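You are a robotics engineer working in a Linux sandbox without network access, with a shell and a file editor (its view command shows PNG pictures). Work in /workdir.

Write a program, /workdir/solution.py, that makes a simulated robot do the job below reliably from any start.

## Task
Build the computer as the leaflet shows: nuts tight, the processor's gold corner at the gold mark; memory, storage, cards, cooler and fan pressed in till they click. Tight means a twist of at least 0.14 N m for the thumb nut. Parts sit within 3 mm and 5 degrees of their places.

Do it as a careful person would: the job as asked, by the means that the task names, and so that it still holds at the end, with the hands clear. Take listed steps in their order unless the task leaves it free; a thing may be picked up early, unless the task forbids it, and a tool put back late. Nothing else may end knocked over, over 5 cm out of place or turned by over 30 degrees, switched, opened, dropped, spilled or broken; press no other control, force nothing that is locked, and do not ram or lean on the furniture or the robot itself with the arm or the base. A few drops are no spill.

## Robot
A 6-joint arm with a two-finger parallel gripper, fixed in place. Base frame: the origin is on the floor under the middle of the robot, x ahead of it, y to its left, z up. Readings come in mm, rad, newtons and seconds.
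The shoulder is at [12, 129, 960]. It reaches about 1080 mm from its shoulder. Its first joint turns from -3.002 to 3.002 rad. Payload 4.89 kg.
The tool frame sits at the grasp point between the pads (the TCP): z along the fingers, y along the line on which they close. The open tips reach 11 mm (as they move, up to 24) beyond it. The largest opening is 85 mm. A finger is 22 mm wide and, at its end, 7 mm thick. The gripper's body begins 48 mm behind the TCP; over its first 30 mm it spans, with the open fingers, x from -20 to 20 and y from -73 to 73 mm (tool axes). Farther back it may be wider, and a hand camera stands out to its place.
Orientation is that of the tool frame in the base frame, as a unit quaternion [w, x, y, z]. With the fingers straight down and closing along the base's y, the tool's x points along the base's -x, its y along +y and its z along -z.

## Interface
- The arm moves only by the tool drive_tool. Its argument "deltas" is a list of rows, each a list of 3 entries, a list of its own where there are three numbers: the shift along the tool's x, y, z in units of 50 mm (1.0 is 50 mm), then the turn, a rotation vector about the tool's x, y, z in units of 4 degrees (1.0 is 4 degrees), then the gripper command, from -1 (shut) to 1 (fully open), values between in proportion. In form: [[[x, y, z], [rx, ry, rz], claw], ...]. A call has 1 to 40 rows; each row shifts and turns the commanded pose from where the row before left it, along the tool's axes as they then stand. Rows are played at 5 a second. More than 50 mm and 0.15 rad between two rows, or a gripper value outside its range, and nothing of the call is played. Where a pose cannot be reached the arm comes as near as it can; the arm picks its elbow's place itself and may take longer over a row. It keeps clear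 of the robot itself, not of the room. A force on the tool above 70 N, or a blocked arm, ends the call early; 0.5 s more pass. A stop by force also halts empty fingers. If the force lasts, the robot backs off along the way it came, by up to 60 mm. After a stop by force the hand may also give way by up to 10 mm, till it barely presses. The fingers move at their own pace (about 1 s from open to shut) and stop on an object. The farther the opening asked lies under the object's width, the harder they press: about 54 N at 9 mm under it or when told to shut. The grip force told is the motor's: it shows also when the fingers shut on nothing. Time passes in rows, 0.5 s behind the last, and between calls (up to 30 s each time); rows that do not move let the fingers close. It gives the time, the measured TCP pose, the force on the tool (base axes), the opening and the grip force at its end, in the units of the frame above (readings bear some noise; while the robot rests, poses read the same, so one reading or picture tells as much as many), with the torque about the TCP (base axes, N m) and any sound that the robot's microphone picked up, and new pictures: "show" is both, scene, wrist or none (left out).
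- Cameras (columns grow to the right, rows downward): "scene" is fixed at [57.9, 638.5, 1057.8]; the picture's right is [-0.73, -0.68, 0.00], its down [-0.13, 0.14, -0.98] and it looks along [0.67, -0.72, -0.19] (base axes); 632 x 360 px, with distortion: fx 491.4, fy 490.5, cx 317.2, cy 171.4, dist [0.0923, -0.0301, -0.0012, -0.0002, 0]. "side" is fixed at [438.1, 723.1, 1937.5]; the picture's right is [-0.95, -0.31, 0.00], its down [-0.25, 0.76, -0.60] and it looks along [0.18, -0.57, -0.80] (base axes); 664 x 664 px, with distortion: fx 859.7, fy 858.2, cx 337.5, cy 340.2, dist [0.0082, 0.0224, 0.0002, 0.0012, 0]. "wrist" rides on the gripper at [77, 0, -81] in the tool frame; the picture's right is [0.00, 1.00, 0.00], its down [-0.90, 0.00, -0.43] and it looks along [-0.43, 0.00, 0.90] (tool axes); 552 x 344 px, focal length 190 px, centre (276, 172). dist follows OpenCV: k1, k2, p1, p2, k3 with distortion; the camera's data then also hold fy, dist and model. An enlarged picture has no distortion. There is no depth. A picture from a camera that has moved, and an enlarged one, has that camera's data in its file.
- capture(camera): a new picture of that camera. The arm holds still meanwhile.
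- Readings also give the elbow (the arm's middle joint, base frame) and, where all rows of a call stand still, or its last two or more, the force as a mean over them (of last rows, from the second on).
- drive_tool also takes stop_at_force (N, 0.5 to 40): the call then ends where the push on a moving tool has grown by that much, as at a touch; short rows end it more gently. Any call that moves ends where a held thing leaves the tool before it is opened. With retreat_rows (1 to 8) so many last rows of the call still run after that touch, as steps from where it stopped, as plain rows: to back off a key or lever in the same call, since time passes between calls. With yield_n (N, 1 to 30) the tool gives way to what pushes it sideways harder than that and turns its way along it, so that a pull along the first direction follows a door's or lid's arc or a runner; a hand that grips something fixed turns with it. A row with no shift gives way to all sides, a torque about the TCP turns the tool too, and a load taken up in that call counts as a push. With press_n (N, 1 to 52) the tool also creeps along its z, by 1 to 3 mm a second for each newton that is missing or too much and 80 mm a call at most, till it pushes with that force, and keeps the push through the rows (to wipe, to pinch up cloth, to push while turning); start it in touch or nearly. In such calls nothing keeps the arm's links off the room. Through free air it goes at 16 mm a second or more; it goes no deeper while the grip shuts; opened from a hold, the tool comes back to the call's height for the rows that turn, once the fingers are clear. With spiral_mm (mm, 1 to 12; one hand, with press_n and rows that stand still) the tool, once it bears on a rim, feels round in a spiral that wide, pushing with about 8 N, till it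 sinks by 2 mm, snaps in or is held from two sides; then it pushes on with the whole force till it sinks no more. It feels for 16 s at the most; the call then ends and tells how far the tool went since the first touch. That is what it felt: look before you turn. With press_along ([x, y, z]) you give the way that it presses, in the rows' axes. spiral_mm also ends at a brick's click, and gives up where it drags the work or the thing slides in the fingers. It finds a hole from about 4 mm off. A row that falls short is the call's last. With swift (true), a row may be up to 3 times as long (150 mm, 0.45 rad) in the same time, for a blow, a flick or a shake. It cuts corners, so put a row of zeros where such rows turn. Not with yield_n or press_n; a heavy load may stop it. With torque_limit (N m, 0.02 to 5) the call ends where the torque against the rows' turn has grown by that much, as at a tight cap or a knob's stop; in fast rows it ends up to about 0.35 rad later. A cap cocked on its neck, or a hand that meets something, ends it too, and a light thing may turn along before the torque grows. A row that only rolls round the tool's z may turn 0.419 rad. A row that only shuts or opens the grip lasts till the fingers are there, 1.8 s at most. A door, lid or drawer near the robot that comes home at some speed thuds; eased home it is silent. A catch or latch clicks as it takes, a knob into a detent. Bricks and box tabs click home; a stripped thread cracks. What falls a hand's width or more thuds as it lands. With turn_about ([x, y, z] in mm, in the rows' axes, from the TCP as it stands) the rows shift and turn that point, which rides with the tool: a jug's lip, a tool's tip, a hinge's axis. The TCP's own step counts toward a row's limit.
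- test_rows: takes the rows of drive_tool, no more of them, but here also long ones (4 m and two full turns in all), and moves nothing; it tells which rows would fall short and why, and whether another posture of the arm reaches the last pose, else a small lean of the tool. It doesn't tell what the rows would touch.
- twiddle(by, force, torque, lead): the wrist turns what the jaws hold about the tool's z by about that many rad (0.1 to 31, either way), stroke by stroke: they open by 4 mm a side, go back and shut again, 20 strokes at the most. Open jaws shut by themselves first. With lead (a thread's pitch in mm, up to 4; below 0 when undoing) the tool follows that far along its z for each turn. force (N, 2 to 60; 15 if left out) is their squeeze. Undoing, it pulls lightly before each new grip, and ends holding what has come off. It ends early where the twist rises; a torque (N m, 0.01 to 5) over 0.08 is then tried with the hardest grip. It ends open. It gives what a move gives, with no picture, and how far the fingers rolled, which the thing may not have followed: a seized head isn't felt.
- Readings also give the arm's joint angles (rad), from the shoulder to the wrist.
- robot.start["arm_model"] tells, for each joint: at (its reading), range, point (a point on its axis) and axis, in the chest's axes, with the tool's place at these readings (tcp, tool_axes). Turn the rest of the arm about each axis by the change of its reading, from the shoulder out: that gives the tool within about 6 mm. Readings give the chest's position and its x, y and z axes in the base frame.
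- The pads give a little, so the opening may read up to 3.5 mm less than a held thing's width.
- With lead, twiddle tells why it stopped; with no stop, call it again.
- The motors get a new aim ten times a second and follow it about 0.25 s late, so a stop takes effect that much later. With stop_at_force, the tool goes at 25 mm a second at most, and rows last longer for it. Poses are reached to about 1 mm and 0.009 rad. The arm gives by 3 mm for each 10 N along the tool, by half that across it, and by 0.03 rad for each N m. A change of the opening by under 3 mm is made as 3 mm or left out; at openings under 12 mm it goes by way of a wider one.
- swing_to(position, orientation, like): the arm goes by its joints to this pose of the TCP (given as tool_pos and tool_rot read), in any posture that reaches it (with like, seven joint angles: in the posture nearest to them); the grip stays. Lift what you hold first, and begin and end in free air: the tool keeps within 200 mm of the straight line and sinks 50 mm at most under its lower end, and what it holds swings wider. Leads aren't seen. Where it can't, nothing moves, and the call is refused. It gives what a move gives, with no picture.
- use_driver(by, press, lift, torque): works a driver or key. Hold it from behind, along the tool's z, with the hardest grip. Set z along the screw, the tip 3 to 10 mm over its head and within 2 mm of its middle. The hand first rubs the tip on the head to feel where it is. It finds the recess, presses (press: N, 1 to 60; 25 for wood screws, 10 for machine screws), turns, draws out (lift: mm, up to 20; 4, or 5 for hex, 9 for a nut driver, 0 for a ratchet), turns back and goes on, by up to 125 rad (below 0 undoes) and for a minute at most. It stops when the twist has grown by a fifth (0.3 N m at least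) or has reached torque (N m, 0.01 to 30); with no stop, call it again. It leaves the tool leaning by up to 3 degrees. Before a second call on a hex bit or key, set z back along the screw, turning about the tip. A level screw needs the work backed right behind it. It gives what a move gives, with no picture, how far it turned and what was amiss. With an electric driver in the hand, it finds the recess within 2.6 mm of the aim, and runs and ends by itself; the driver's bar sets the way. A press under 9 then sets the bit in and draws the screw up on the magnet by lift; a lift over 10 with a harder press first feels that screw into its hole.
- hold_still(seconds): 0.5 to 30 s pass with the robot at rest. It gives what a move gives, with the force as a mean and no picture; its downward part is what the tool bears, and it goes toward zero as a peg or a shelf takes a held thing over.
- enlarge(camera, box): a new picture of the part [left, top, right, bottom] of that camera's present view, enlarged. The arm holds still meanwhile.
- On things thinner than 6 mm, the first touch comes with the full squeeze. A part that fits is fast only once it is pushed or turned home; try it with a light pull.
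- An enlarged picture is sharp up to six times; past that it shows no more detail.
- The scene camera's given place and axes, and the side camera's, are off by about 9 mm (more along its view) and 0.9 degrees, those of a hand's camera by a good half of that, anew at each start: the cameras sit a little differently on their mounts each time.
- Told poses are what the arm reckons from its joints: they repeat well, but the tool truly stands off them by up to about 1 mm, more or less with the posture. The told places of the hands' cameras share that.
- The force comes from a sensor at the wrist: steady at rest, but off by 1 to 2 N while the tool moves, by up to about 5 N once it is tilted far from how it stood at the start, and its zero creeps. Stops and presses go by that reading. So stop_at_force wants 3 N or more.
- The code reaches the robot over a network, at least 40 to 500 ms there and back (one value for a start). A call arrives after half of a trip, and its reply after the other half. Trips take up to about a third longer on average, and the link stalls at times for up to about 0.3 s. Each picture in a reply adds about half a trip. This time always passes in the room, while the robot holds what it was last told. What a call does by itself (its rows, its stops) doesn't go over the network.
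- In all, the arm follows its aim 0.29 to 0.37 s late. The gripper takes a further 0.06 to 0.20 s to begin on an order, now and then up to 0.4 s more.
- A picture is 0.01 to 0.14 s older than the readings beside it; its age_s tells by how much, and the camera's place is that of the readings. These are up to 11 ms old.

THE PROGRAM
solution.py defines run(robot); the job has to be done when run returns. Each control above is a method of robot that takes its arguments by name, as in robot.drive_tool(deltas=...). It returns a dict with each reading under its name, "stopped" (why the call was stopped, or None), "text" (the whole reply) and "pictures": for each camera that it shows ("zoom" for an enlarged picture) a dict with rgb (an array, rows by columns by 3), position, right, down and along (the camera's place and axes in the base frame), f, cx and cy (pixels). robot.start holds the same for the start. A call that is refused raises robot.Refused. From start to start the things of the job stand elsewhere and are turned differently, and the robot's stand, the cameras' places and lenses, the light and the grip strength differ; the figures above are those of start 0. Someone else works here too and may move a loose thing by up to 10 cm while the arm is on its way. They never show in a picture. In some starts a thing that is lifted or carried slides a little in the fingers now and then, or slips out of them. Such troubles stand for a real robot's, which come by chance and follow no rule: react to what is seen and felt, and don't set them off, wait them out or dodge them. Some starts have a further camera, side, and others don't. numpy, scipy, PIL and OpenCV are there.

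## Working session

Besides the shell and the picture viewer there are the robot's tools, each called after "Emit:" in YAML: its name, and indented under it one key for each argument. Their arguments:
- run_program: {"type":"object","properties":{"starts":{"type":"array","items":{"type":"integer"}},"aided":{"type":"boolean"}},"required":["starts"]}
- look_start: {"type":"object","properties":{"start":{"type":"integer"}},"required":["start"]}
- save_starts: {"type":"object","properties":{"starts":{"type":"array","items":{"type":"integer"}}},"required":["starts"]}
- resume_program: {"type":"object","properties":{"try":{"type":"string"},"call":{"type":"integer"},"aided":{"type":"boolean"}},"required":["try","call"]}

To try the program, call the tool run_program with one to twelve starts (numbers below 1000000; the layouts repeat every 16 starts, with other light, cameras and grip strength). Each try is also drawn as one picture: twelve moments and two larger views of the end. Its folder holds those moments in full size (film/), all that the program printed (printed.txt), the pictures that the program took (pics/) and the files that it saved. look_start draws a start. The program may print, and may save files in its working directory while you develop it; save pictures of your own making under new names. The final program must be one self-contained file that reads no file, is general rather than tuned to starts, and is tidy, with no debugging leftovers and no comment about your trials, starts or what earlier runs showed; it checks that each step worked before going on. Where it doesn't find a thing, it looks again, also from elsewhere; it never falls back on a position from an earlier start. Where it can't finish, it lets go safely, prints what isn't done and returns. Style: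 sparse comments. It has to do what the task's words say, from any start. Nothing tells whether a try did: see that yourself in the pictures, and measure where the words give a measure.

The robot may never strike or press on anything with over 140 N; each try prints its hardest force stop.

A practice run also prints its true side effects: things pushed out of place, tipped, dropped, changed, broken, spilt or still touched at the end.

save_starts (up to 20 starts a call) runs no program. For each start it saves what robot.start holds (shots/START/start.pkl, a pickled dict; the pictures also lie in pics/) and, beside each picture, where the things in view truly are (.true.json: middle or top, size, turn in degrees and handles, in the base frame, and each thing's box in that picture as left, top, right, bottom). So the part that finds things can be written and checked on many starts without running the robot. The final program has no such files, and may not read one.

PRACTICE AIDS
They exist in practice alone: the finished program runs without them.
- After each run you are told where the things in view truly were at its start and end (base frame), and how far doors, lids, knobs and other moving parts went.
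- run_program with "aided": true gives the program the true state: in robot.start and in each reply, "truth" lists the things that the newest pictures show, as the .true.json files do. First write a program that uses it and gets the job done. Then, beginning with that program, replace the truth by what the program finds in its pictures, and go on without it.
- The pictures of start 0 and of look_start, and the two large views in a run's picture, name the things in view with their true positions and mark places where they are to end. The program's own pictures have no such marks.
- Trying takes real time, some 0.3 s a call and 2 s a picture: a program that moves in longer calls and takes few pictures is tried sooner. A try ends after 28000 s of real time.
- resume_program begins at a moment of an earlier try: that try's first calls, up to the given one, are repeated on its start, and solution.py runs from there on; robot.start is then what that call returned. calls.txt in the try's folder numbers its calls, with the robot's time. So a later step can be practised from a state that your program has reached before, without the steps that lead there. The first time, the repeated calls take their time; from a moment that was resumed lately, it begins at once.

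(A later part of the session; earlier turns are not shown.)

```bash
cd /workdir; cat src/e_bench.py src/f_grips.py
```

```text
# ---------------------------------------------------------------- what stands where

DESK_GUESS = 740.0
ROOM = (Shape().solid(-1500, 540, -265, 600, -100, -TRAY_HEIGHT).solid(535, 640, -900, 600, -100, 1500)
        .solid(-900, -470, 5, 95, -TRAY_HEIGHT, 35))
LEAFLET_LEAN = turn(X, 62 * DEG)


class Bench:
    """The parts with their poses, as far as they are known, and the search for them in pictures."""

    def __init__(self):
        self.parts = make_parts()
        self.tray, self.rack, self.board = (self.parts[name] for name in ('tray', 'rack', 'mainboard'))
        self.tray.fixed = self.rack.fixed = True
        self.scenery = []

    @property
    def desk(self):
        return DESK_GUESS if self.tray.T is None else self.tray.T[2, 3] - TRAY_HEIGHT

    def loose(self):
        return [part for part in self.parts.values() if not part.fixed]

    def others(self, *without):
        return self.scenery + [(p.shape, p.T) for p in self.parts.values() if p.T is not None and p not in without]

    def obstacles(self, *without):
        room = [] if self.tray.T is None else [(ROOM, self.tray.T)]
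        floor = Shape().solid(-2000, 2000, -2000, 2000, 0, self.desk - (0 if not room else 60))
        return np.concatenate([shape.boxes(T) for shape, T in self.others(*without) + room + [(floor, np.eye(4))]])

    def on_desk(self, point):
        if self.tray.T is None:
            return np.hypot(*point[:2]) < 1300
        x, y, _ = apply(inv(self.tray.T), point)
        return -620 < x < 540 and -300 < y < 330

    def relief(self, points, part):
        """The level distance from each point to each solid of the other things, and the solids' tops."""
        boxes = np.concatenate([shape.boxes(T) for shape, T in self.others(part)])
        offset = np.einsum('pbk,bjk->pbj', (points[:, None] - boxes[:, 0]) * (1, 1, 0), boxes[:, 1:4])
        tops = boxes[:, 0, 2] + np.abs(boxes[:, 1:4, 2] * boxes[:, 4]).sum(1)
        return np.linalg.norm(np.maximum(np.abs(offset) - boxes[:, 4], 0), axis=2), tops

    def free_spots(self, part, avoid=None):
        """The three best places on the desk for the part, with their costs."""
        local = np.array([(x, y, -TRAY_HEIGHT) for x in range(-440, 500, 15) for y in range(-220, 120, 15)])
        grid = apply(self.tray.T, local)
        room = np.min([self.relief(grid, part)[0].min(1), local[:, 1] + 255, 510 - local[:, 0], local[:, 0] + 460], 0)
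        reach = np.linalg.norm((grid - SHOULDER)[:, :2], axis=1)
        cost = np.linalg.norm((grid - part.middle)[:, :2], axis=1) / 200 + np.maximum(0, np.abs(reach - 690) - 110) / 50
        cost += np.maximum(0, part.radius + 30 - room) / 12
        if avoid is not None:
            cost += np.maximum(0, part.radius + 160 - np.linalg.norm((grid - avoid)[:, :2], axis=1)) / 10
        spots = []
        for _ in range(3):
            best = cost.argmin()
            spots.append((cost[best], grid[best]))
            cost[np.linalg.norm(grid - grid[best], axis=1) < 90] = np.inf
        return [(extra - spots[0][0], spot) for extra, spot in spots]

    def ledges(self, part, rest):
        """Places near the corners of the power supply's top where a flat part can lie and stick out."""
        supply = self.parts['power supply']
        size = np.ptp(part.shape.corners(rest), axis=0)
        if supply.T is None or supply.T[2, 2] < 0.99 or size[2] > 20 or not part.fold or part.kind == 'storage module':
            return []
        inset = np.minimum(size[:2].min() / 4, supply.shape.high[0, :2])
        return [supply.T @ flat(*(supply.shape.high[0] - (*inset, 0)) * (x, y, 1), k * np.pi / 2) @ part.resting(rest)
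                for x in ((-1, 1) if inset[0] < 17 else (0,)) for y in (-1, 1) for k in range(4)]

    def stops(self, part, avoid=None):
        """Poses in which the part can be put down, as (cost, number of its rest, pose), the cheapest first."""
        others = np.concatenate([shape.boxes(T) for shape, T in self.others(part)])
        spots, stops = self.free_spots(part, avoid), []
        for k, rest in enumerate(part.rests):
            for cost, spot in spots:
                poses = [flat(*spot, yaw_of(self.tray.T) + yaw) @ part.resting(rest) for yaw in part.yaws(rest, 12)]
                stops += [(cost + min(k, 1), k, T) for T in poses if clearance(part.shape.boxes(T), others, 8) >= 8]
            stops += [(2, -1 - k, T) for T in self.ledges(part, rest)]
        return sorted(stops, key=lambda stop: stop[0])

    def guesses(self, part, views, level):
        """Rough poses and search frames, one for each sign and each unexplained patch of the part's colour."""
        grounds = self.tray, self.rack, self.board, self.parts['pad']
        standing, all_others = self.others(part, *grounds), self.others(part)
        for rest, anchor, span in part.signs:
            height = apply(rest, anchor)[2] - part.shape.corners(rest)[:, 2].min()
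            tried = []
            for view in views:
                for middle in view.blobs(part.cue, level + height, *part.bounds):
                    if not self.on_desk(middle) or any(np.linalg.norm(middle - other) < span for other in tried):
                        continue
                    behind = view.on_level(view.project(middle[None]), level)
                    if not view.blocked(middle[None], all_others)[0] and not view.blocked(behind, standing)[0]:
                        tried.append(middle)
                        yield shift(*middle), shift(*anchor) @ inv(rest), span

    def find(self, part, views, shape=None):
        """The best fit of the part as it is laid out, anywhere in these views, or None."""
        shape, others = shape or part.shape, self.others(part)
        sectors = 8 // part.fold if part.fold else 1
        rough = []
        for place, frame, span in self.guesses(part, views, self.desk):
            spans, grain = (span, span, 0, 0, 0, np.pi / 8 if part.fold else 0), np.clip(span / 4, 1.5, 5)
            fits = [Fit(shape, place @ turn(Z, k * np.pi / 4) @ inv(frame), views, PLANAR, others, frame)
                    for k in range(sectors)]
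            rough += [(fit.search(spans, grain), grain) for fit in fits]
        best, least = None, 0.45
        for fit, grain in sorted(rough, key=lambda pair: -pair[0].score)[:8]:
            fit.search((grain, grain, 0, 0, 0, 0.08 if part.fold else 0), 1.5).refine((2, 1, 0.5))
            quality = fit.quality()
            say('    cand', part.name, fit.T[:3, 3].round(), round(fit.score, 2), round(fit.support, 2), round(fit.colour_match(), 2), fit.seen, round(quality, 2))  # dev
            if quality > least:
                best, least = fit, quality
        return best

    def find_leaflet(self, views):
        self.scenery = []
        start = self.tray.T @ shift(60, 195, -TRAY_HEIGHT) @ LEAFLET_LEAN
        fit = Fit(leaflet_shape(), start, views, (50, 50, 1e-3, 0.05, 1e-6, 1), self.others(), inv(LEAFLET_LEAN))
        fit.search((140, 65, 0, 0, 0, 0.2), 7).refine((4, 2, 1))
        say('leaflet', as_six(inv(self.tray.T) @ fit.T @ inv(LEAFLET_LEAN)), fit.support, fit.colour_match())  # dev
        self.scenery = [(fit.shape, fit.T if fit.support > 0.5 else start @ fit.frame @ shift(y=-50) @ LEAFLET_LEAN)]

    def find_rack(self, views):
        stocked = rack_shape()
        for name, place in RACK_PLACES.items():
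            stocked.include(self.parts[name].shape, place)
        fit = self.find(self.rack, views, shape=stocked)
        if fit is not None:
            self.rack.T = fit.T
            for name, place in RACK_PLACES.items():
                self.parts[name].T, self.parts[name].racked = fit.T @ shift(*place), True
        return fit

    def settle(self, part, T, views):
        """Gives the part the fitted pose. The fan's blades tell where its top is up to a half turn, of which the one
        is taken that is nearer to how it lay before."""
        if part.kind == 'fan':
            before = next((B[:3, :3] for B in (part.T, part.last) if B is not None), np.zeros((3, 3)))
            quarters = [T @ turn(X, k * np.pi / 2) for k in range(4)]
            scores = [Fit(blades_shape(), Q, views, others=self.others(part)).search(np.zeros(6), 1).score
                      for Q in quarters]
            T = quarters[np.argmax(np.add(scores, (0.07, 0, 0, 0)))]
            say('blades', np.round(scores, 2))  # dev
            T = max(T, T @ turn(Y, np.pi), key=lambda Q: (Q[:3, :3] * before).sum() + (Q[2, 2] - Q[2, 0]) / 2)
        part.T = T

    def find_loose(self, views):
        """Looks for all that lies on the desk and has no known place."""
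        pad = self.parts['pad']
        for part in self.loose():
            if part.T is None:
                fit = self.find_on_pad(views) if part.name == 'processor' and pad.T is not None else None
                if part.name in RACK_PLACES:
                    fit = self.find_in_rack(part, views)
                    part.racked = fit is not None
                fit = fit or self.find(part, views)
                if fit is not None:
                    self.settle(part, fit.T, views)
                say('found', part.name, None if fit is None else (as_six(fit.T), round(fit.quality(), 2)))  # dev

    def find_in_rack(self, part, views):
        if self.rack.T is None:
            return None
        T = self.rack.T @ shift(*RACK_PLACES[part.name])
        fit = Fit(part.shape, T, views, (30, 2, 1, 0.03, 1e-6, 0.02), self.others(part))
        fit.search((30, 2, 0, 0, 0, 0), 1).refine()
        return fit if fit.quality() > 0.45 else None

    def find_on_pad(self, views):
        processor, pad = self.parts['processor'], self.parts['pad']
        fits = [Fit(processor.shape, pad.T @ flat(0, 0, PAD_HEIGHT, k * np.pi / 2), views, PLANAR, self.others(processor))
                .search((8, 8, 0, 0, 0, 0.3), 1.5).refine() for k in range(4)]
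        best = max(fits, key=Fit.quality)
        return best if best.quality() > 0.45 else None

    def levels(self, point, part):
        """The heights on which a fallen part may rest around the point."""
        ring = part.radius * 0.6 * np.exp(2j * np.pi * np.arange(12) / 12)
        apart, tops = self.relief(point + np.c_[np.r_[0, ring.real], np.r_[0, ring.imag], np.zeros(13)], part)
        low, high = np.percentile(np.where(apart < 1, tops, self.desk).max(1), (20, 80))
        return [low] if high < low + 4 else [low, min(high, low + 15)]

    def seeds(self, part, views, near, radius):
        """Points around which to search for a fallen part, and how far: patches of its colour if it is small,
        else tiles all over the area."""
        if not part.fold:
            level, seeds = self.desk + 12, []
            small = [(p.shape, p.T) for p in self.parts.values() if not p.fold and p.T is not None]
            for view in views:
                for middle in view.blobs(part.cue, level, *part.bounds):
                    if self.on_desk(middle) and not view.blocked(middle[None], small)[0]:
                        if all(np.linalg.norm(middle - other) > 10 for other, _ in seeds):
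                            seeds.append((middle, 14))
            return seeds
        if near is None:
            return []
        steps = np.arange(-(radius // 40) * 40, radius + 1, 40)
        tiles = [np.r_[near[:2] + (x, y), self.desk] for x in steps for y in steps if np.hypot(x, y) <= radius]
        return [(tile, 20) for tile in tiles if self.on_desk(tile)]

    def locate(self, part, views, seeds, poses):
        """The best fit of a fallen part, lying or leaning in any way near a seed, or near one of the poses; or None."""
        others, rough = self.others(part), []
        grain = np.clip(part.radius / 12, 2, 5)
        for seed, span in seeds:
            for level in self.levels(seed, part):
                for rest in part.rests:
                    lying, yaws = part.resting(rest), part.yaws(rest, 8)
                    spans = (span, span, 0, 0, 0, np.pi / 8 if len(yaws) > 1 else 0)
                    rough += [Fit(part.shape, flat(*seed[:2], level, yaw) @ lying, views, FREE, others, inv(lying))
                              .search(spans, grain) for yaw in yaws]
        rough = sorted(rough, key=lambda fit: -fit.score)[:10]
        rough += [Fit(part.shape, T, views, FREE, others, shift(*part.shape.middle) @ inv(pose(rotation=T[:3, :3])))
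                  for T in poses]
        fits = []
        for fit in rough:
            fit.start = fit.T
            fit.search((grain, grain, 2 * grain, 0.25, 0.25, 0), grain).search((2, 2, 2, 0.05, 0.05, 0.05), 2)
            fits.append(fit.refine((2, 1, 0.5)))
            say('    cand', part.name, apply(fit.T, part.shape.middle).round(), fit.T[2, :3], round(fit.score, 2), round(fit.support, 2), round(fit.colour_match(), 2), fit.seen, round(fit.quality(), 2))  # dev
        best = max(fits, key=Fit.quality, default=None)
        return best if best is not None and best.quality() > 0.45 else None


# ---------------------------------------------------------------- where to take hold

PAD_DEPTH, TIP_ROOM = 10.0, 0.7
TILTS = (0, 8, -8, 15, -15, 22, -22, 30, -30)
STEEP = TILTS + (38, -38, 45, -45, 52, -52, 60, -60, 68, -68)
STOP_COST, GOOD_ENOUGH = 5.0, 8.0
PAD_SPOTS = [(side * np.interp(back, (0, 1.7, 5), (6, 9.3, 11)), 0, PAD_DEPTH - back)
             for back in np.arange(0.3, 36, 1.5) for side in (-1, 0, 1)]


class Grip:
    """The tool's pose in a part's frame, with the fingers' ends around a point. A grip that feels is taken with the
    fingertips resting on what lies under the part; only one that seats may put the part in its place."""

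    def __init__(self, point, rotation, width, gape, cost, feels=False, seats=True):
        self.point, self.width, self.gape, self.cost, self.feels, self.seats = point, width, gape, cost, feels, seats
        self.pads, self.opening = shift(z=tip_reach(width) - PAD_DEPTH), min(FULL_OPEN, width + gape)
        self.T = shift(*point) @ rotation @ inv(self.pads)
        self.label = (np.round(point).astype(int).tolist(), rotation[:3, 2].round(1).tolist(), 'xyz'[np.abs(rotation[:3, 1]).argmax()])  # dev

    def between_pads(self, hold):
        """The part's pose in the tool's frame, with no other change from this grip than flat pads allow."""
        change = as_six(inv(self.pads) @ hold @ self.T @ self.pads) * (1, 0, 1, 0, 1, 0)
        return self.pads @ nudge(change) @ inv(self.T @ self.pads)



def grips(points, width, gape, yaws=(0,), tilts=TILTS, cost=0.0, feels=False):
    """Grips from above at these points, of which the first is the best."""
    return [Grip(point, hand(yaw * DEG, tilt * DEG), width, gape,
                 cost + abs(tilt) / 15 + np.linalg.norm(np.subtract(point, points[0])) / 12, feels)
            for point in points for yaw in yaws for tilt in tilts]


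def pinches(bounds, axis, gape=8.0, cost=3.0, seats=True):
    """Grips across a box, from all round the closing axis, that keep the fingertips short of its far faces."""
    low, high = np.reshape(bounds, (3, 2)).T
    middle, half, found = (low + high) / 2, (high - low) / 2, []
    for angle in np.radians(np.arange(0, 360, 15)):
        way = (np.cos(angle) * np.roll(axis, 1) + np.sin(angle) * np.roll(axis, 2)).round(6)
        ahead, aside = np.abs(way), np.sqrt(1 - way ** 2)
        tips = np.max([(PAD_DEPTH - back) * ahead + side * aside for back, side in ((0, 6), (1.7, 9.3), (5, 11))], 0)
        point = middle - np.sign(way) * np.maximum(tips + TIP_ROOM - half, 0)
        point -= way * max(0, (half / np.maximum(ahead, 1e-6)).min() - 22)
        feels = bool(np.any((half < tips + 1) & (ahead > 0.2)))
        for y in (axis, -axis):
            rotation = pose(rotation=np.stack([cross(y, way), y, way], 1))
            found.append(Grip(point, rotation, 2 * half @ axis, gape, cost, feels, seats))
    return found


GRIPS = {
    'spacer': grips([(0, 0, 13)], 12.8, 12) + pinches((-6.4, 6.4, -6.4, 6.4, 0, 14), Y),
    'nut': [grip for tilt in TILTS for grip in grips([(0, 0, 13 + abs(tilt) / 14)], 20.8, 7, tilts=[tilt])]
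    + pinches((-10.4, 10.4, -10.4, 10.4, 2, 14.8), Y, seats=False),
    'mainboard': grips([(-97.2, y, 20) for y in (4, -12, 20)], 23.8, 9, (90, -90)),
    'processor': grips([(0, 0, PAD_DEPTH + 1.2 + TIP_ROOM)], 36.4, 4.4, (0, 180), TILTS[:3], feels=True)
    + pinches((-18.6, 18.6, -22.5, 22.5, 0, 4.2), X, 6, 4, False)
    + pinches((-18.6, 18.6, -22.5, 22.5, 0, 4.2), Y, 6, 4, False)
    + [Grip((0, 21.5 * end, 2.1), turn(Z, (1 - end) * np.pi / 2) @ turn(X, np.pi / 2) @ turn(Z, roll), 4.2, 10, 4,
            seats=False) for end in (-1, 1) for roll in (0, np.pi)],
    'storage module': grips([(x, 0, z) for z in (14, 17) for x in (0, 14, -14, 26, -26, 34, -34)], 21.8, 8,
                            tilts=STEEP[:13])
    + grips([(0, 0, 14)], 79.8, 6, (90,), cost=4)
    + [grip for axis in (X, Y, Z) for grip in pinches((-39.9, 39.9, -10.9, 10.9, 0, 14), axis, 6, 4, False)],
    'memory stick': grips([(x, 0, 30) for x in (0, 15, -15, 30, -30, 42, -42)], 6.2, 9, (0,), STEEP)
    + [grip for x in (0, 30, -30) for grip in pinches((x - 36, x + 36, -3.1, 3.1, 0, 36), Z, 8, 3 + abs(x) / 20, False)],
    'graphics card': grips([(x, -7.3, z) for z in (59, 66) for x in (5, -10, 20, -25, 35, -36)], 16.3, 10, (0, 180), STEEP)
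    + pinches((-40, 40, -15.5, 0.8, 0, 68), Z, seats=False) + pinches((43, 81, -15.5, 0.8, 8, 68), Z, 8, 5, False),
    'network card': grips([(x, -1.5, z) for z in (50, 44, 55) for x in (0, -9, 6)], 4.6, 9, (0, 180), STEEP)
    + pinches((-20, 15, -3.8, -0.8, 25, 53), Z, 6, 3, False) + pinches((-20, 15, -3.8, -0.8, 25, 53), X, 6, 3, False)
    + pinches((-20, 15, -3.8, 0.8, 0, 58), Z, 6, 4, False),
    'drive': grips([(x, 0, z) for z in (58, 66) for x in (0, 15, -15, 30, -30)], 7, 10, (0,), STEEP)
    + pinches((-49.8, 49.8, -3.5, 3.5, 0, 69.7), Z, seats=False),
    'power supply': grips([(0, y, 66) for y in (0, 12, -12)], 39.4, 12, (90,), STEEP)
    + pinches((-19.7, 19.7, -74.8, 74.8, 0, 81.7), Z, 4, 4, False)
    + pinches((-19.7, 19.7, -74.8, 74.8, 0, 81.7), X, seats=False),
    'cooler': grips([(0, y, 90) for y in (0, 12, -12, 24, -24)], 40, 12, (90, -90), STEEP)
    + pinches((-20, 20, -41.4, 41.4, 60, 105), X, 8, 4, False) + pinches((-20, 20, -41.4, 41.4, 66, 105), Y, 3, 5, False),
    'fan': grips([(x, 0, 22) for x in (0, 2, -2)], 79.5, 6, (0,), STEEP)
    + pinches((-12.5, 12.5, -39.7, 39.7, -39.7, 39.7), Y, 6, 4, False)
    + pinches((-12.5, 12.5, -39.7, 39.7, -39.7, 39.7), X, 8, 4, False)}
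FINGER_PRESSES = {kind: grips([(0, 0, top + PAD_DEPTH)], 0, 0, (90, -90, 45, -45, 135, -135), STEEP[:13])
                  for kind, top in {'storage module': 14, 'memory stick': 36, 'cooler': 105, 'fan': 39.7,
                                    'network card': 58, 'graphics card': 68}.items()}


def strain(tool, shut, width, rise, obstacles):
    """How awkward the pose is for the hand, shut or at that width: near the end of its reach, or near other things."""
    spare, roll, back = np.inf, 0.0, tool @ shift(z=-40)
    if tool[2, 2] > 0.1:
        return np.inf
    for T in (raised(tool, rise), tool, back):
        found = posture(T)
        if found is None or found[1] < 4 or abs(found[0][5]) > 2.85:
            return np.inf
        spare, roll = min(spare, found[1]), max(roll, abs(found[0][5]))
    if clearance(np.r_[robot_boxes(tool, width), hand_boxes(tool, shut)], obstacles, 1) < 0.1:
        return np.inf
    room = clearance(robot_boxes(raised(tool, 5), width), obstacles, 6)
    if room < 1 or clearance(robot_boxes(back, width), obstacles, 3) < 2:
        return np.inf
    return 0.7 * (6 - room) + 0.1 * max(0, 15 - spare) + 0.2 * roll + 2 * (1 + tool[2, 2])


class Stance:
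    """A grip on a part at one of its like poses. Where the arm can't reach a true grip, the jaws may lean by a little;
    the part lines up with them as it is lifted."""

    def __init__(self, grip, T, lean=0.0, shape=None):
        self.grip, self.T, self.lean, self.cost = grip, T, lean, np.inf
        self.offset, self.width = grip.T, grip.width
        if lean:
            axis = unit(cross(grip.T[:3, 1], T[2, :3]))
            self.offset = shift(*grip.point) @ turn(axis, lean) @ shift(*np.negative(grip.point)) @ grip.T
            near, far = shape.crossings(apply(self.offset @ grip.pads, PAD_SPOTS), self.offset[:3, 1])
            near, far = near[near < far].min(initial=0), far[near < far].max(initial=0)
            self.offset, self.width = self.offset @ shift(y=(near + far) / 2), far - near
        self.opening = min(FULL_OPEN, self.width + grip.gape)

    def tool(self):
        return self.T @ self.offset


class Place:
    """A pose that a part has or may be given, and the best stance there for each grip. Onward is the cost of the way
    from there to the goal."""

    def __init__(self, part, T, obstacles, rise=20.0, choices=None, onward=0.0):
        self.part, self.T, self.obstacles, self.rise, self.onward = part, T, obstacles, rise, onward
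        self.choices, self.stances = choices, {}

    def leans(self, T, grip):
        """Angles by which the jaws may lean, with their costs."""
        if self.T is not self.part.T or grip.feels or not grip.seats or abs((T @ grip.T)[2, 1]) > 0.7:
            return [(0, 0)]
        most, rate = (30, 0.5) if self.part.racked else (21, 1.0)
        return [(0, 0)] + [(side * a * DEG, 1 + rate * a) for a in range(2, most, 2) for side in (1, -1)]

    def stance(self, grip):
        if grip not in self.stances:
            best, ground = Stance(grip, self.T), self.part.shape.corners(self.T)[:, 2].min()
            for S in self.part.alike if self.choices is None or grip in self.choices else ():
                for lean, extra in self.leans(self.T @ S, grip):
                    if extra < best.cost:
                        stance = Stance(grip, self.T @ S, lean, self.part.shape)
                        width = stance.opening if self.choices is None else min(stance.opening, grip.width + 5)
                        tool = raised(stance.tool(), 1.5 * (grip.feels and self.choices is None))
                        if tool[2, 3] > ground - 5:
                            stance.cost = extra + strain(tool, stance.width, width, self.rise, self.obstacles)
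                        best = min(best, stance, key=lambda stance: stance.cost)
            self.stances[grip] = best
        return self.stances[grip]


@functools.cache
def usable(part):
    """The grips in which the hand keeps clear of the part itself, the best first."""
    own = part.shape.boxes(UPRIGHT)
    return [grip for grip in sorted(GRIPS[part.kind], key=lambda grip: grip.cost)
            if clearance(hand_boxes(grip.T, grip.opening), own, 1) > 0.5]


def best_leg(start, end, least=np.inf, known=None):
    """The cost of the way from one place by the other to the goal, if under least, and the stances at both.
    The place whose stances are known best is asked first."""
    found = least, None, None
    for grip in usable(start.part):
        cost = grip.cost + end.onward
        for place in (start, end) if known is start else (end, start):
            cost += place.stance(grip).cost if cost < found[0] else 0
        if cost < found[0]:
            found = cost, start.stance(grip), end.stance(grip)
    return found


def plan(part, goal, obstacles, stops):
    """The cost and both stances of the next leg of a part's way, which may lead by up to three stops."""
    here, targets, places = Place(part, part.T, obstacles, RACK_SLOTS[part.name][4] + 3 if part.racked else 20), [goal], None
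    best = best_leg(here, goal) + (True,)
    for _ in range(3):
        if best[0] < GOOD_ENOUGH or (places and best[1] is not None):
            break
        places = places or [(STOP_COST + cost, rest, Place(part, T, obstacles)) for cost, rest, T in stops()]
        reached = {}
        for extra, rest, place in places:
            if extra < best[0] and place not in targets:
                place.onward = extra + min(best_leg(place, target, best[0] - extra)[0] for target in targets)
                if place.onward < best[0]:
                    reached.setdefault(rest, []).append(place)
                    best = min(best, best_leg(here, place, best[0], here) + (False,), key=lambda leg: leg[0])
        targets = [place for alike in reached.values() for place in sorted(alike, key=lambda p: p.onward)[:2]]
        if not targets:
            break
    say('PLAN', part.name, best[1] and (best[1].grip.label, round(best[1].lean / DEG)), round(best[0], 1), best[3])  # dev
    return best
```

```bash
cd /workdir; cat src/g_hands.py
```

```text
# ---------------------------------------------------------------- moving and looking

EMPTY_WAYS = ((125, 0), (165, 0), (165, 70), (220, 40), (220, 140), (300, 220))
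LADEN_WAYS = ((25, 0), (45, 0), (65, 0), (90, 0)) + EMPTY_WAYS


class Scout:
    """Moves the hand about the bench and keeps track of what stands where."""

    def __init__(self, robot):
        self.arm, self.bench = Arm(robot), Bench()
        self.held, self.grasp, self.hold, self.scene_known = None, None, None, False

    def load(self, T):
        return np.zeros((0, 6, 3)) if self.held is None else self.held.shape.boxes(T @ self.hold)

    def body(self, T):
        return np.r_[robot_boxes(T, self.arm.opening if self.held is None else self.grasp.width), self.load(T)]

    def cruise(self, A, B):
        """The way across. A held part keeps to a straight line, and with it over the desk."""
        if self.held is None:
            return sweep(A, B, 44)

        def place(T):
            return np.r_[apply(T @ self.hold, self.held.shape.middle)[:2], lowest(self.body(T))]

        path, a, b = sweep(A, B, 24), place(A), place(B)
        return polyline(A, *[lifted(shift(*(a + (b - a) * k / len(path) - place(T))) @ T) for k, T in enumerate(path, 1)])

    def route(self, goal):
        """Up, across above what is in the way, and down to the goal."""
        start, obstacles, desk = self.arm.aim, self.bench.obstacles(self.held), self.bench.desk
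        if gap(start, goal)[0] < 45 and gap(start, goal)[1] < 0.1 and goal[2, 3] > start[2, 3]:
            return between(start, goal)
        ways, step, dwell = (EMPTY_WAYS, 44, 1) if self.held is None else (LADEN_WAYS, 24, 2)
        first, last = (clearance(self.body(T), obstacles) for T in (start, goal))
        best, most, least = None, -np.inf, min(first, last, 4) - 2
        chosen = None, None, -99  # dev
        for height, pull in ways:
            try:
                tops = [lifted(T, max(0, desk + height - lowest(self.body(T)))) for T in (start, goal)]
                ends = [lifted(T, 0, pull) for T in tops]
                across = [ends[0]] * dwell + self.cruise(*ends) + [ends[1]] * dwell
            except Failed:
                continue
            path = polyline(start, tops[0], ends[0], step=step) + across + polyline(ends[1], tops[1], goal, step=step)
            if self.held is None:
                worst = min(lowest(self.body(T)) for T in across) - desk - 105
            else:
                worst = min(clearance(self.load(T), obstacles) for T in across) - 14
            if worst - height / 100 > most and followable(path):
                rooms = np.array([clearance(self.body(T), obstacles) for T in path])
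                wanted = [min(20, first + gap(T, start)[0] / 12, last + gap(T, goal)[0] / 12) - 3 for T in path]
                worst = min(worst, *(rooms - wanted))
                if worst - height / 100 > most and (worst > -7 or rooms.min() > least):
                    best, most = path, worst - height / 100
                    chosen = height, pull, round(worst, 1)  # dev
                if worst >= 0:
                    break
        say('route', *chosen)  # dev
        if best is None:
            raise Failed('found no free way')
        return best

    def travel(self, goal):
        self.arm.glide(self.route(goal))

    def vantage(self, T):
        """The pose, moved toward the middle of the bench as far as the arm needs to stand free."""
        obstacles, inward = self.bench.obstacles(), apply(self.bench.tray.T, (50, -120, 330)) - T[:3, 3]
        for share in np.linspace(0, 1, 11):
            free = lifted(shift(*inward * share) @ T)
            if clearance(self.body(free), obstacles) > 15:
                break
        return free

    def find_tray(self):
        bench, arm = self.bench, self.arm
        for way in np.radians((-10, -45, 25, -80, 60)):
            self.travel(turn(Z, way) @ shift(480, 0, 1150) @ hand(0, 25 * DEG))
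            overview = arm.look()
            fit = bench.find(bench.tray, [arm.look(2, (u, 135)) for u in (150, 276, 402)])
            if fit is not None and fit.quality() > 0.5:
                bench.tray.T = fit.T
                return overview
        raise Failed('found no tray')

    def round_tray(self):
        """Views of the tray from several sides, which give the camera's true place on the hand."""
        middle, views = apply(self.bench.tray.T, (50, -10, 0)), []
        for spin, lean in ((140, 20), (70, 20), (0, 0), (-90, 20)):
            rotation = turn(Z, bearing(middle)) @ turn(Y, -lean * DEG) @ hand(spin * DEG)
            self.travel(lifted(shift(*middle) @ rotation @ shift(z=-190)))
            views.append(self.arm.look(1.3, (276, 172)))
        return views

    def scan(self):
        """Pictures of the whole desk."""
        tray, views = self.bench.tray.T, []
        stations = [lifted(shift(*apply(tray, (x, -150, 320))) @ hand(yaw_of(tray) + 90 * DEG, 3 * DEG))
                    for x in (-350, -100, 150, 400)]
        if gap(self.arm.aim, stations[-1])[0] < gap(self.arm.aim, stations[0])[0]:
            stations.reverse()
        for station in stations:
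            self.travel(station)
            views += [self.arm.look(2.1, (276, v)) for v in (82, 180)]
        return views

    def place_scene_camera(self):
        """Finds the fixed camera's true place from its view of the work."""
        bench, scene = self.bench, self.arm.scene
        work = bench.board if bench.board.fixed else bench.tray
        view = self.arm.watch(work.shape.corners(work.T), 50)
        scene.balance([view])
        self.scene_known |= register(view, work.shape, work.T, work.middle, 35, bench.others(work))
        scene.mount = view.mount

    def survey(self):
        bench, arm = self.bench, self.arm
        overview = self.find_tray()
        bench.find_leaflet([overview])
        close, views = self.round_tray(), self.scan()
        arm.wrist.balance(views)
        fit = Fit(bench.tray.shape, bench.tray.T, close + views, (20, 20, 5, 0.002, 0.002, 0.05))
        calibrate(fit, arm.wrist.mount)
        say('tray', as_six(fit.T), 'support', fit.support, 'mount', as_six(arm.wrist.mount))  # dev
        if fit.support < 0.6:
            raise Failed('could not measure the tray')
        bench.tray.T = fit.T
        bench.find_leaflet([overview] + views)
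        bench.find_rack(views)
        bench.find_loose(views)
        self.place_scene_camera()

    def look_at(self, part, T, margin=10.0):
        return self.arm.look_at(part.shape.corners(T), margin)

    def circle(self, point, radius, distance=190.0, spins=(100, 0, -100)):
        """Pictures of what lies within radius of the point, from several sides."""
        self.arm.opening, views = FULL_OPEN, []
        for spin in spins:
            rotation = hand(bearing(point) + spin * DEG)
            self.travel(self.vantage(shift(*point) @ rotation @ shift(25, 0, -distance)))
            views.append(self.arm.look_at(np.array([point]), radius))
        return views

    def confirm(self, part, views, span):
        """Refits a part about where it is thought to be; False if it isn't there."""
        level = inv(pose(rotation=part.T[:3, :3]))
        turning = 0.05 if part.fold or part.last is not None else 1e-6
        leaning = (0.02, 0.02) if part.last is not None else (1e-6, 1e-6)
        fit = Fit(part.shape, part.T, views, (span, span, 1, *leaning, turning), self.bench.others(part), level)
        fit.search((span, span, 0, 0, 0, turning if part.fold else 0), span / 5).refine()
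        say('confirm', part.name, as_six(inv(part.T @ level) @ fit.T @ level), 'sup %.2f q %.2f' % (fit.support, fit.quality()), fit.seen)  # dev
        there = fit.quality() > 0.5 or (fit.support > 0.7 and fit.seen > min(100, 0.15 * len(part.shape.points)))
        if there:
            self.bench.settle(part, fit.T, views)
        return there

    def follow(self, thing, riders, views):
        """Moves the riders along if the views show that the thing has been pushed."""
        others = self.bench.others(thing)
        still = Fit(thing.shape, thing.T, views, (1, 1, 1e-3, 1e-6, 1e-6, 0.004), others).refine()
        moved = Fit(thing.shape, thing.T, views, PLANAR, others).search((15, 15, 0, 0, 0, 0.06), 2).refine((1.5, 1, 0.5))
        best = moved if moved.evidence(still) > still.evidence(moved) + 0.2 else still
        distance = np.abs(thing.shape.corners(best.T) - thing.shape.corners(thing.T)).max()
        say('follow', thing.name, as_six(inv(thing.T) @ best.T), 'sup %.2f %.2f' % (still.support, moved.support), best.seen)  # dev
        if best.seen > 0.25 * len(thing.shape.points) and best.support > 0.55 and distance > 1.2:
            change = best.T @ inv(thing.T)
            for rider in riders:
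                rider.T = change @ rider.T

    def review(self, views):
        """Checks the things that these views show, and looks in them for the loose parts that are gone."""
        bench = self.bench
        built = [part for part in bench.parts.values() if part.fixed and part not in (bench.rack, bench.parts['pad'])]
        self.follow(bench.board if bench.board.fixed else bench.tray, built, views)
        if bench.rack.T is None:
            bench.find_rack(views)
        else:
            self.follow(bench.rack, [bench.rack] + [part for part in bench.loose() if part.racked], views)
        for part in bench.loose():
            if part.T is not None:
                shown = max(len(view.outline(part.shape, part.T, bench.others(part))[0]) for view in views)
                if shown > 0.3 * len(part.shape.points) and not self.confirm(part, views, 4):
                    part.forget()
        bench.find_loose(views)

    def look_around(self, point):
        self.review(self.circle(np.r_[point[:2], self.bench.desk], 170, 230, (0,)))

    def look_for(self, part, places=()):
        """Searches for a missing part, near where it was last and then all over the desk. It may be in one of the places."""
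        bench = self.bench
        middle = None if part.last is None else np.r_[apply(part.last, part.shape.middle)[:2], bench.desk + 15]
        if middle is not None:
            views = self.circle(middle, 80 + part.radius)
            log('fallen', self, part, views)  # dev
            fit = bench.locate(part, views, bench.seeds(part, views, middle, 90), places)
            if fit is not None and self.examine(part, fit.T, places):
                return self.review(views)
        views = self.scan()
        self.review(views)
        if part.T is None:
            fit = bench.locate(part, views, bench.seeds(part, views, middle, 220), places)
            if fit is not None:
                self.examine(part, fit.T, places)

    def examine(self, part, T, places=()):
        """Takes a close look at how a part lies that is roughly at T; False if it isn't there."""
        middle = apply(T, part.shape.middle)
        views = self.circle(middle, part.radius + 15, 150)
        log('fallen', self, part, views)  # dev
        fit = self.bench.locate(part, views, [(middle, 6)], [T, *places])
        if fit is not None:
            self.bench.settle(part, fit.T, views)
            part.last = part.T
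        return fit is not None


# ---------------------------------------------------------------- taking and putting down

class Handler(Scout):
    """Takes, carries and puts down parts."""

    def come_near(self, stance):
        """Brings the open hand in line with the grip, as far back from it as there is room for."""
        self.arm.opening, obstacles = stance.opening, self.bench.obstacles()
        for back in (95, 70, 50, 40):
            ready = stance.tool() @ shift(z=-back)
            if followable([raised(ready, 10), ready]) and clearance(self.body(ready), obstacles) > 8:
                break
        self.travel(ready)

    def advance(self, tool):
        return self.arm.line(tool, step=5, rest=1, stop_at_force=5)

    def approach(self, part, stance):
        """Comes up to the grip with a look from afar and one from near by; False if the part has gone."""
        part.T = stance.T
        self.come_near(stance)
        for back, span in ((30, 5), (6 * stance.grip.feels, 2)):
            if not self.confirm(part, [self.look_at(part, part.T)], span) or gap(stance.T, part.T)[1] > 0.5:
                return False
            stance.T = part.T
            if not self.advance(stance.tool() @ shift(z=-back)):
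                return False
        return not stance.grip.feels or self.touch_down(part, stance)

    def touch_down(self, part, stance):
        """Rests the fingertips on what lies under the part, which tells its true height."""
        arm, tool = self.arm, stance.tool()
        sink = TIP_ROOM + 0.3 - tool[2, 2] * (tip_reach(stance.grip.width) - tip_reach(stance.opening))
        touched = not arm.line(raised(tool, 1), raised(tool, -sink - 3), step=2, rest=1, stop_at_force=3)
        early = arm.at[2, 3] - tool[2, 3] + sink
        say('touch_down', touched, round(early, 1))  # dev
        if touched and abs(early) < 2.5:
            part.T = stance.T = raised(part.T, early)
        return early < 2.5

    def close_on(self, part, stance):
        """Shuts the jaws on the part; False if they don't find it there."""
        arm, grip = self.arm, stance.grip
        arm.grip(0)
        if not max(1, grip.width - 4) < arm.width < stance.width + 4:
            arm.grip(stance.opening)
            return False
        self.held, self.grasp, self.hold = part, grip, grip.between_pads(inv(arm.at) @ stance.tool() @ inv(grip.T))
        arm.settled, arm.least_width = 0, max(0.7, 0.6 * grip.width - 3)
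        return True

    def draw_out(self, part, stance, idle):
        """Lifts the held part from its slot in the rack, giving way to the side wherever it binds there."""
        arm, T = self.arm, stance.T
        foot, top = apply(T, (0, 0, 4)), arm.aim[2, 3] + RACK_SLOTS[part.name][4] + 3
        for attempt in range(8):
            couple = arm.moment(foot, idle) @ T[:3, 0]
            say('DRAW couple %.2f' % couple, (arm.force - idle[0]) @ T[:3, :3], arm.moment(foot, idle) @ T[:3, :3], 'rise %.1f' % (arm.at[2, 3] - top), 'w %.1f/%.1f' % (arm.width, stance.width))  # dev
            aside = np.clip(-1500 * GIVE * couple / (stance.grip.point[2] - 4), -2, 2)
            if abs(couple) > 0.15 and attempt < 6:
                arm.line(shift(*aside * T[:3, 1]) @ arm.aim, rest=1)
            elif arm.line(raised(arm.aim, top - arm.aim[2, 3]), step=1.5 if stance.lean else 4, rest=2, stop_at_force=12):
                if arm.force[2] - idle[0][2] > -8:
                    return
                top = arm.aim[2, 3] + 2
        arm.line(raised(arm.aim, stance.tool()[2, 3] - arm.aim[2, 3]), step=2, rest=1, stop_at_force=30)
        self.let_go(stance.opening - stance.grip.width)
        part.T = T
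        raise Failed('it is stuck in the rack')

    def take(self, part, stance):
        """Grips the part and lifts it free; False if it wasn't as expected."""
        arm = self.arm
        near, idle = self.approach(part, stance), (arm.force, arm.torque)
        if not (near and self.close_on(part, stance)):
            self.retreat()
            self.look_around(part.middle)
            return False
        if part.racked:
            self.draw_out(part, stance, idle)
        part.racked, obstacles = False, self.bench.obstacles(part)
        heights = [h for h in (20, 30, 45) if clearance(self.load(raised(arm.at, h)), obstacles) > 2]
        if not arm.line(lifted(arm.aim, min(heights, default=20)), step=10, rest=2):
            raise Failed('it could not be lifted')
        return True

    def retreat(self):
        self.arm.move(lifted(self.arm.aim @ shift(z=-40)))

    def let_go(self, gape):
        arm = self.arm
        self.held.T = arm.at @ self.hold
        self.held, arm.settled, arm.least_width = None, 0, 0
        arm.grip(self.grasp.width + gape)

    def note_loss(self):
        part, self.held, self.arm.least_width = self.held, None, 0
        part.T = self.arm.at @ self.hold
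        part.forget()

    def refit_held(self, views, doubt=False):
        """Measures how the part sits in the jaws: as before, unless it has clearly slid or there is doubt."""
        part, frame = self.held, self.grasp.T @ self.grasp.pads
        others = [(shape, inv(views[0].tool) @ T) for shape, T in self.bench.others(part)]
        views = [view.from_tool() for view in views]
        fit = best = Fit(part.shape, self.hold, views, (0.5, 0.5, 0.4, 0.005, 0.008, 0.005), others, frame).refine()
        for spans, grain in (((9, 0, 10, 0, 0.2, 0), 1.3), ((20, 0, 20, 0, 0.6, 0), 2.5)):
            slid = Fit(part.shape, self.hold, views, (5, 0.5, 5, 0.005, 0.1, 0.005), others, frame)
            slid.T = fit.T
            slid.search(spans, grain).search((3, 0, 3, 0, 0.06, 0), 1).refine((1.5, 1, 0.5, 0.3))
            best = slid if slid.evidence(best) - best.evidence(slid) > 0.25 else best
            if best.support > 0.55:
                break
        hold = self.grasp.between_pads(best.T)
        change = as_six(inv(self.hold @ frame) @ hold @ frame)
        clear = np.max(np.abs(change[::2]) / (2, 4 if self.grasp.feels else 2, 0.025)) > (0.4 if doubt else 1)
        say('held', part.name, *[(as_six(inv(inv(self.grasp.T) @ frame) @ f.T @ frame) * (1, 1, 1, 1e3, 1e3, 1e3)).round(1) for f in (fit, slid)], 'sup %.2f %.2f gain %.2f' % (fit.support, slid.support, slid.evidence(fit) - fit.evidence(slid)), [len(h) for h in fit.hits], 'SLID' * int(clear))  # dev
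        log('held', self, views)  # dev
        if clear:
            self.hold = hold
        part.T = self.arm.at @ self.hold
        log('truth', self)  # dev

    def bringing(self, goal, rise=0.0):
        """The tool's pose that holds the part that far above the goal, as straight as the arm's reach allows."""
        for share in np.linspace(0, 1, 5):
            tool = goal @ inv(pose(self.hold[:3, 3], blend(self.hold, inv(self.grasp.T), share)[:3, :3]))
            if followable([raised(tool, rise + 3), tool]):
                break
        return raised(tool, rise)

    def set_down(self, goal):
        """Lowers the held part till it stands, and lets it go."""
        arm, part = self.arm, self.held
        self.travel(lifted(self.bringing(goal, 22)))
        self.refit_held([self.look_at(part, arm.at @ self.hold)])
        self.advance(lifted(self.bringing(goal, 18)))
        arm.line(self.bringing(goal, -12), step=4, rest=1, stop_at_force=4)
        self.let_go(self.grasp.gape)
        part.T = flat(*part.T[:2, 3], goal[2, 3], yaw_of(part.T @ inv(goal))) @ pose(rotation=goal[:3, :3])
        self.retreat()

    def put_away(self):
        """Puts the held part down in the nearest place that its grip allows, or else on what lies below."""
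        arm, part = self.arm, self.held
        part.T, obstacles = arm.at @ self.hold, self.bench.obstacles(part)
        for _, _, T in self.bench.stops(part):
            stance = Place(part, T, obstacles).stance(self.grasp)
            if stance.cost < np.inf:
                return self.set_down(stance.T)
        arm.line(raised(arm.aim, self.bench.desk - lowest(self.body(arm.aim))), step=5, rest=1, stop_at_force=4)
        self.let_go(self.grasp.gape)
        part.forget()
        self.retreat()

    def clear_way(self, part, goal, cost):
        """Moves a loose neighbour aside if that makes the part much easier to take; False if there is none."""
        bench = self.bench
        for other in bench.loose():
            if other is part or other.T is None or other.racked or np.linalg.norm(other.middle - part.middle) > 190:
                continue
            if plan(part, goal, bench.obstacles(part, other), lambda: bench.stops(part))[0] < cost - STOP_COST:
                obstacles, leg = bench.obstacles(other), (np.inf, None, None)
                here = Place(other, other.T, obstacles)
                for extra, _, T in bench.stops(other, part.middle):
                    if extra < leg[0]:
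                        place = Place(other, T, obstacles, onward=extra)
                        leg = min(leg, best_leg(here, place, leg[0], here), key=lambda leg: leg[0])
                if leg[1] is not None:
                    if self.take(other, leg[1]):
                        self.set_down(leg[2].T)
                    return True
        return False

    def fetch(self, part, T, rise, choices):
        """Takes the part, by way of stops if need be; returns which of its like poses at T to aim for."""
        bench = self.bench
        for _ in range(8):
            for missing in bench.loose():
                if missing.T is None:
                    self.look_for(missing, [T] * (missing is part))
            if part.T is None:
                raise Failed('it was not found')
            goal = Place(part, T, bench.obstacles(part), rise, choices)
            cost, start, end, direct = plan(part, goal, goal.obstacles, lambda: bench.stops(part))
            if cost > GOOD_ENOUGH + STOP_COST and self.clear_way(part, goal, cost):
                continue
            if start is None:
                raise Failed('found no way to grip it')
            if self.take(part, start):
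                checkpoint(self, 'taken ' + part.name)  # dev
                if direct:
                    return end.T
                self.set_down(end.T)
        raise Failed('it could not be gripped')
```

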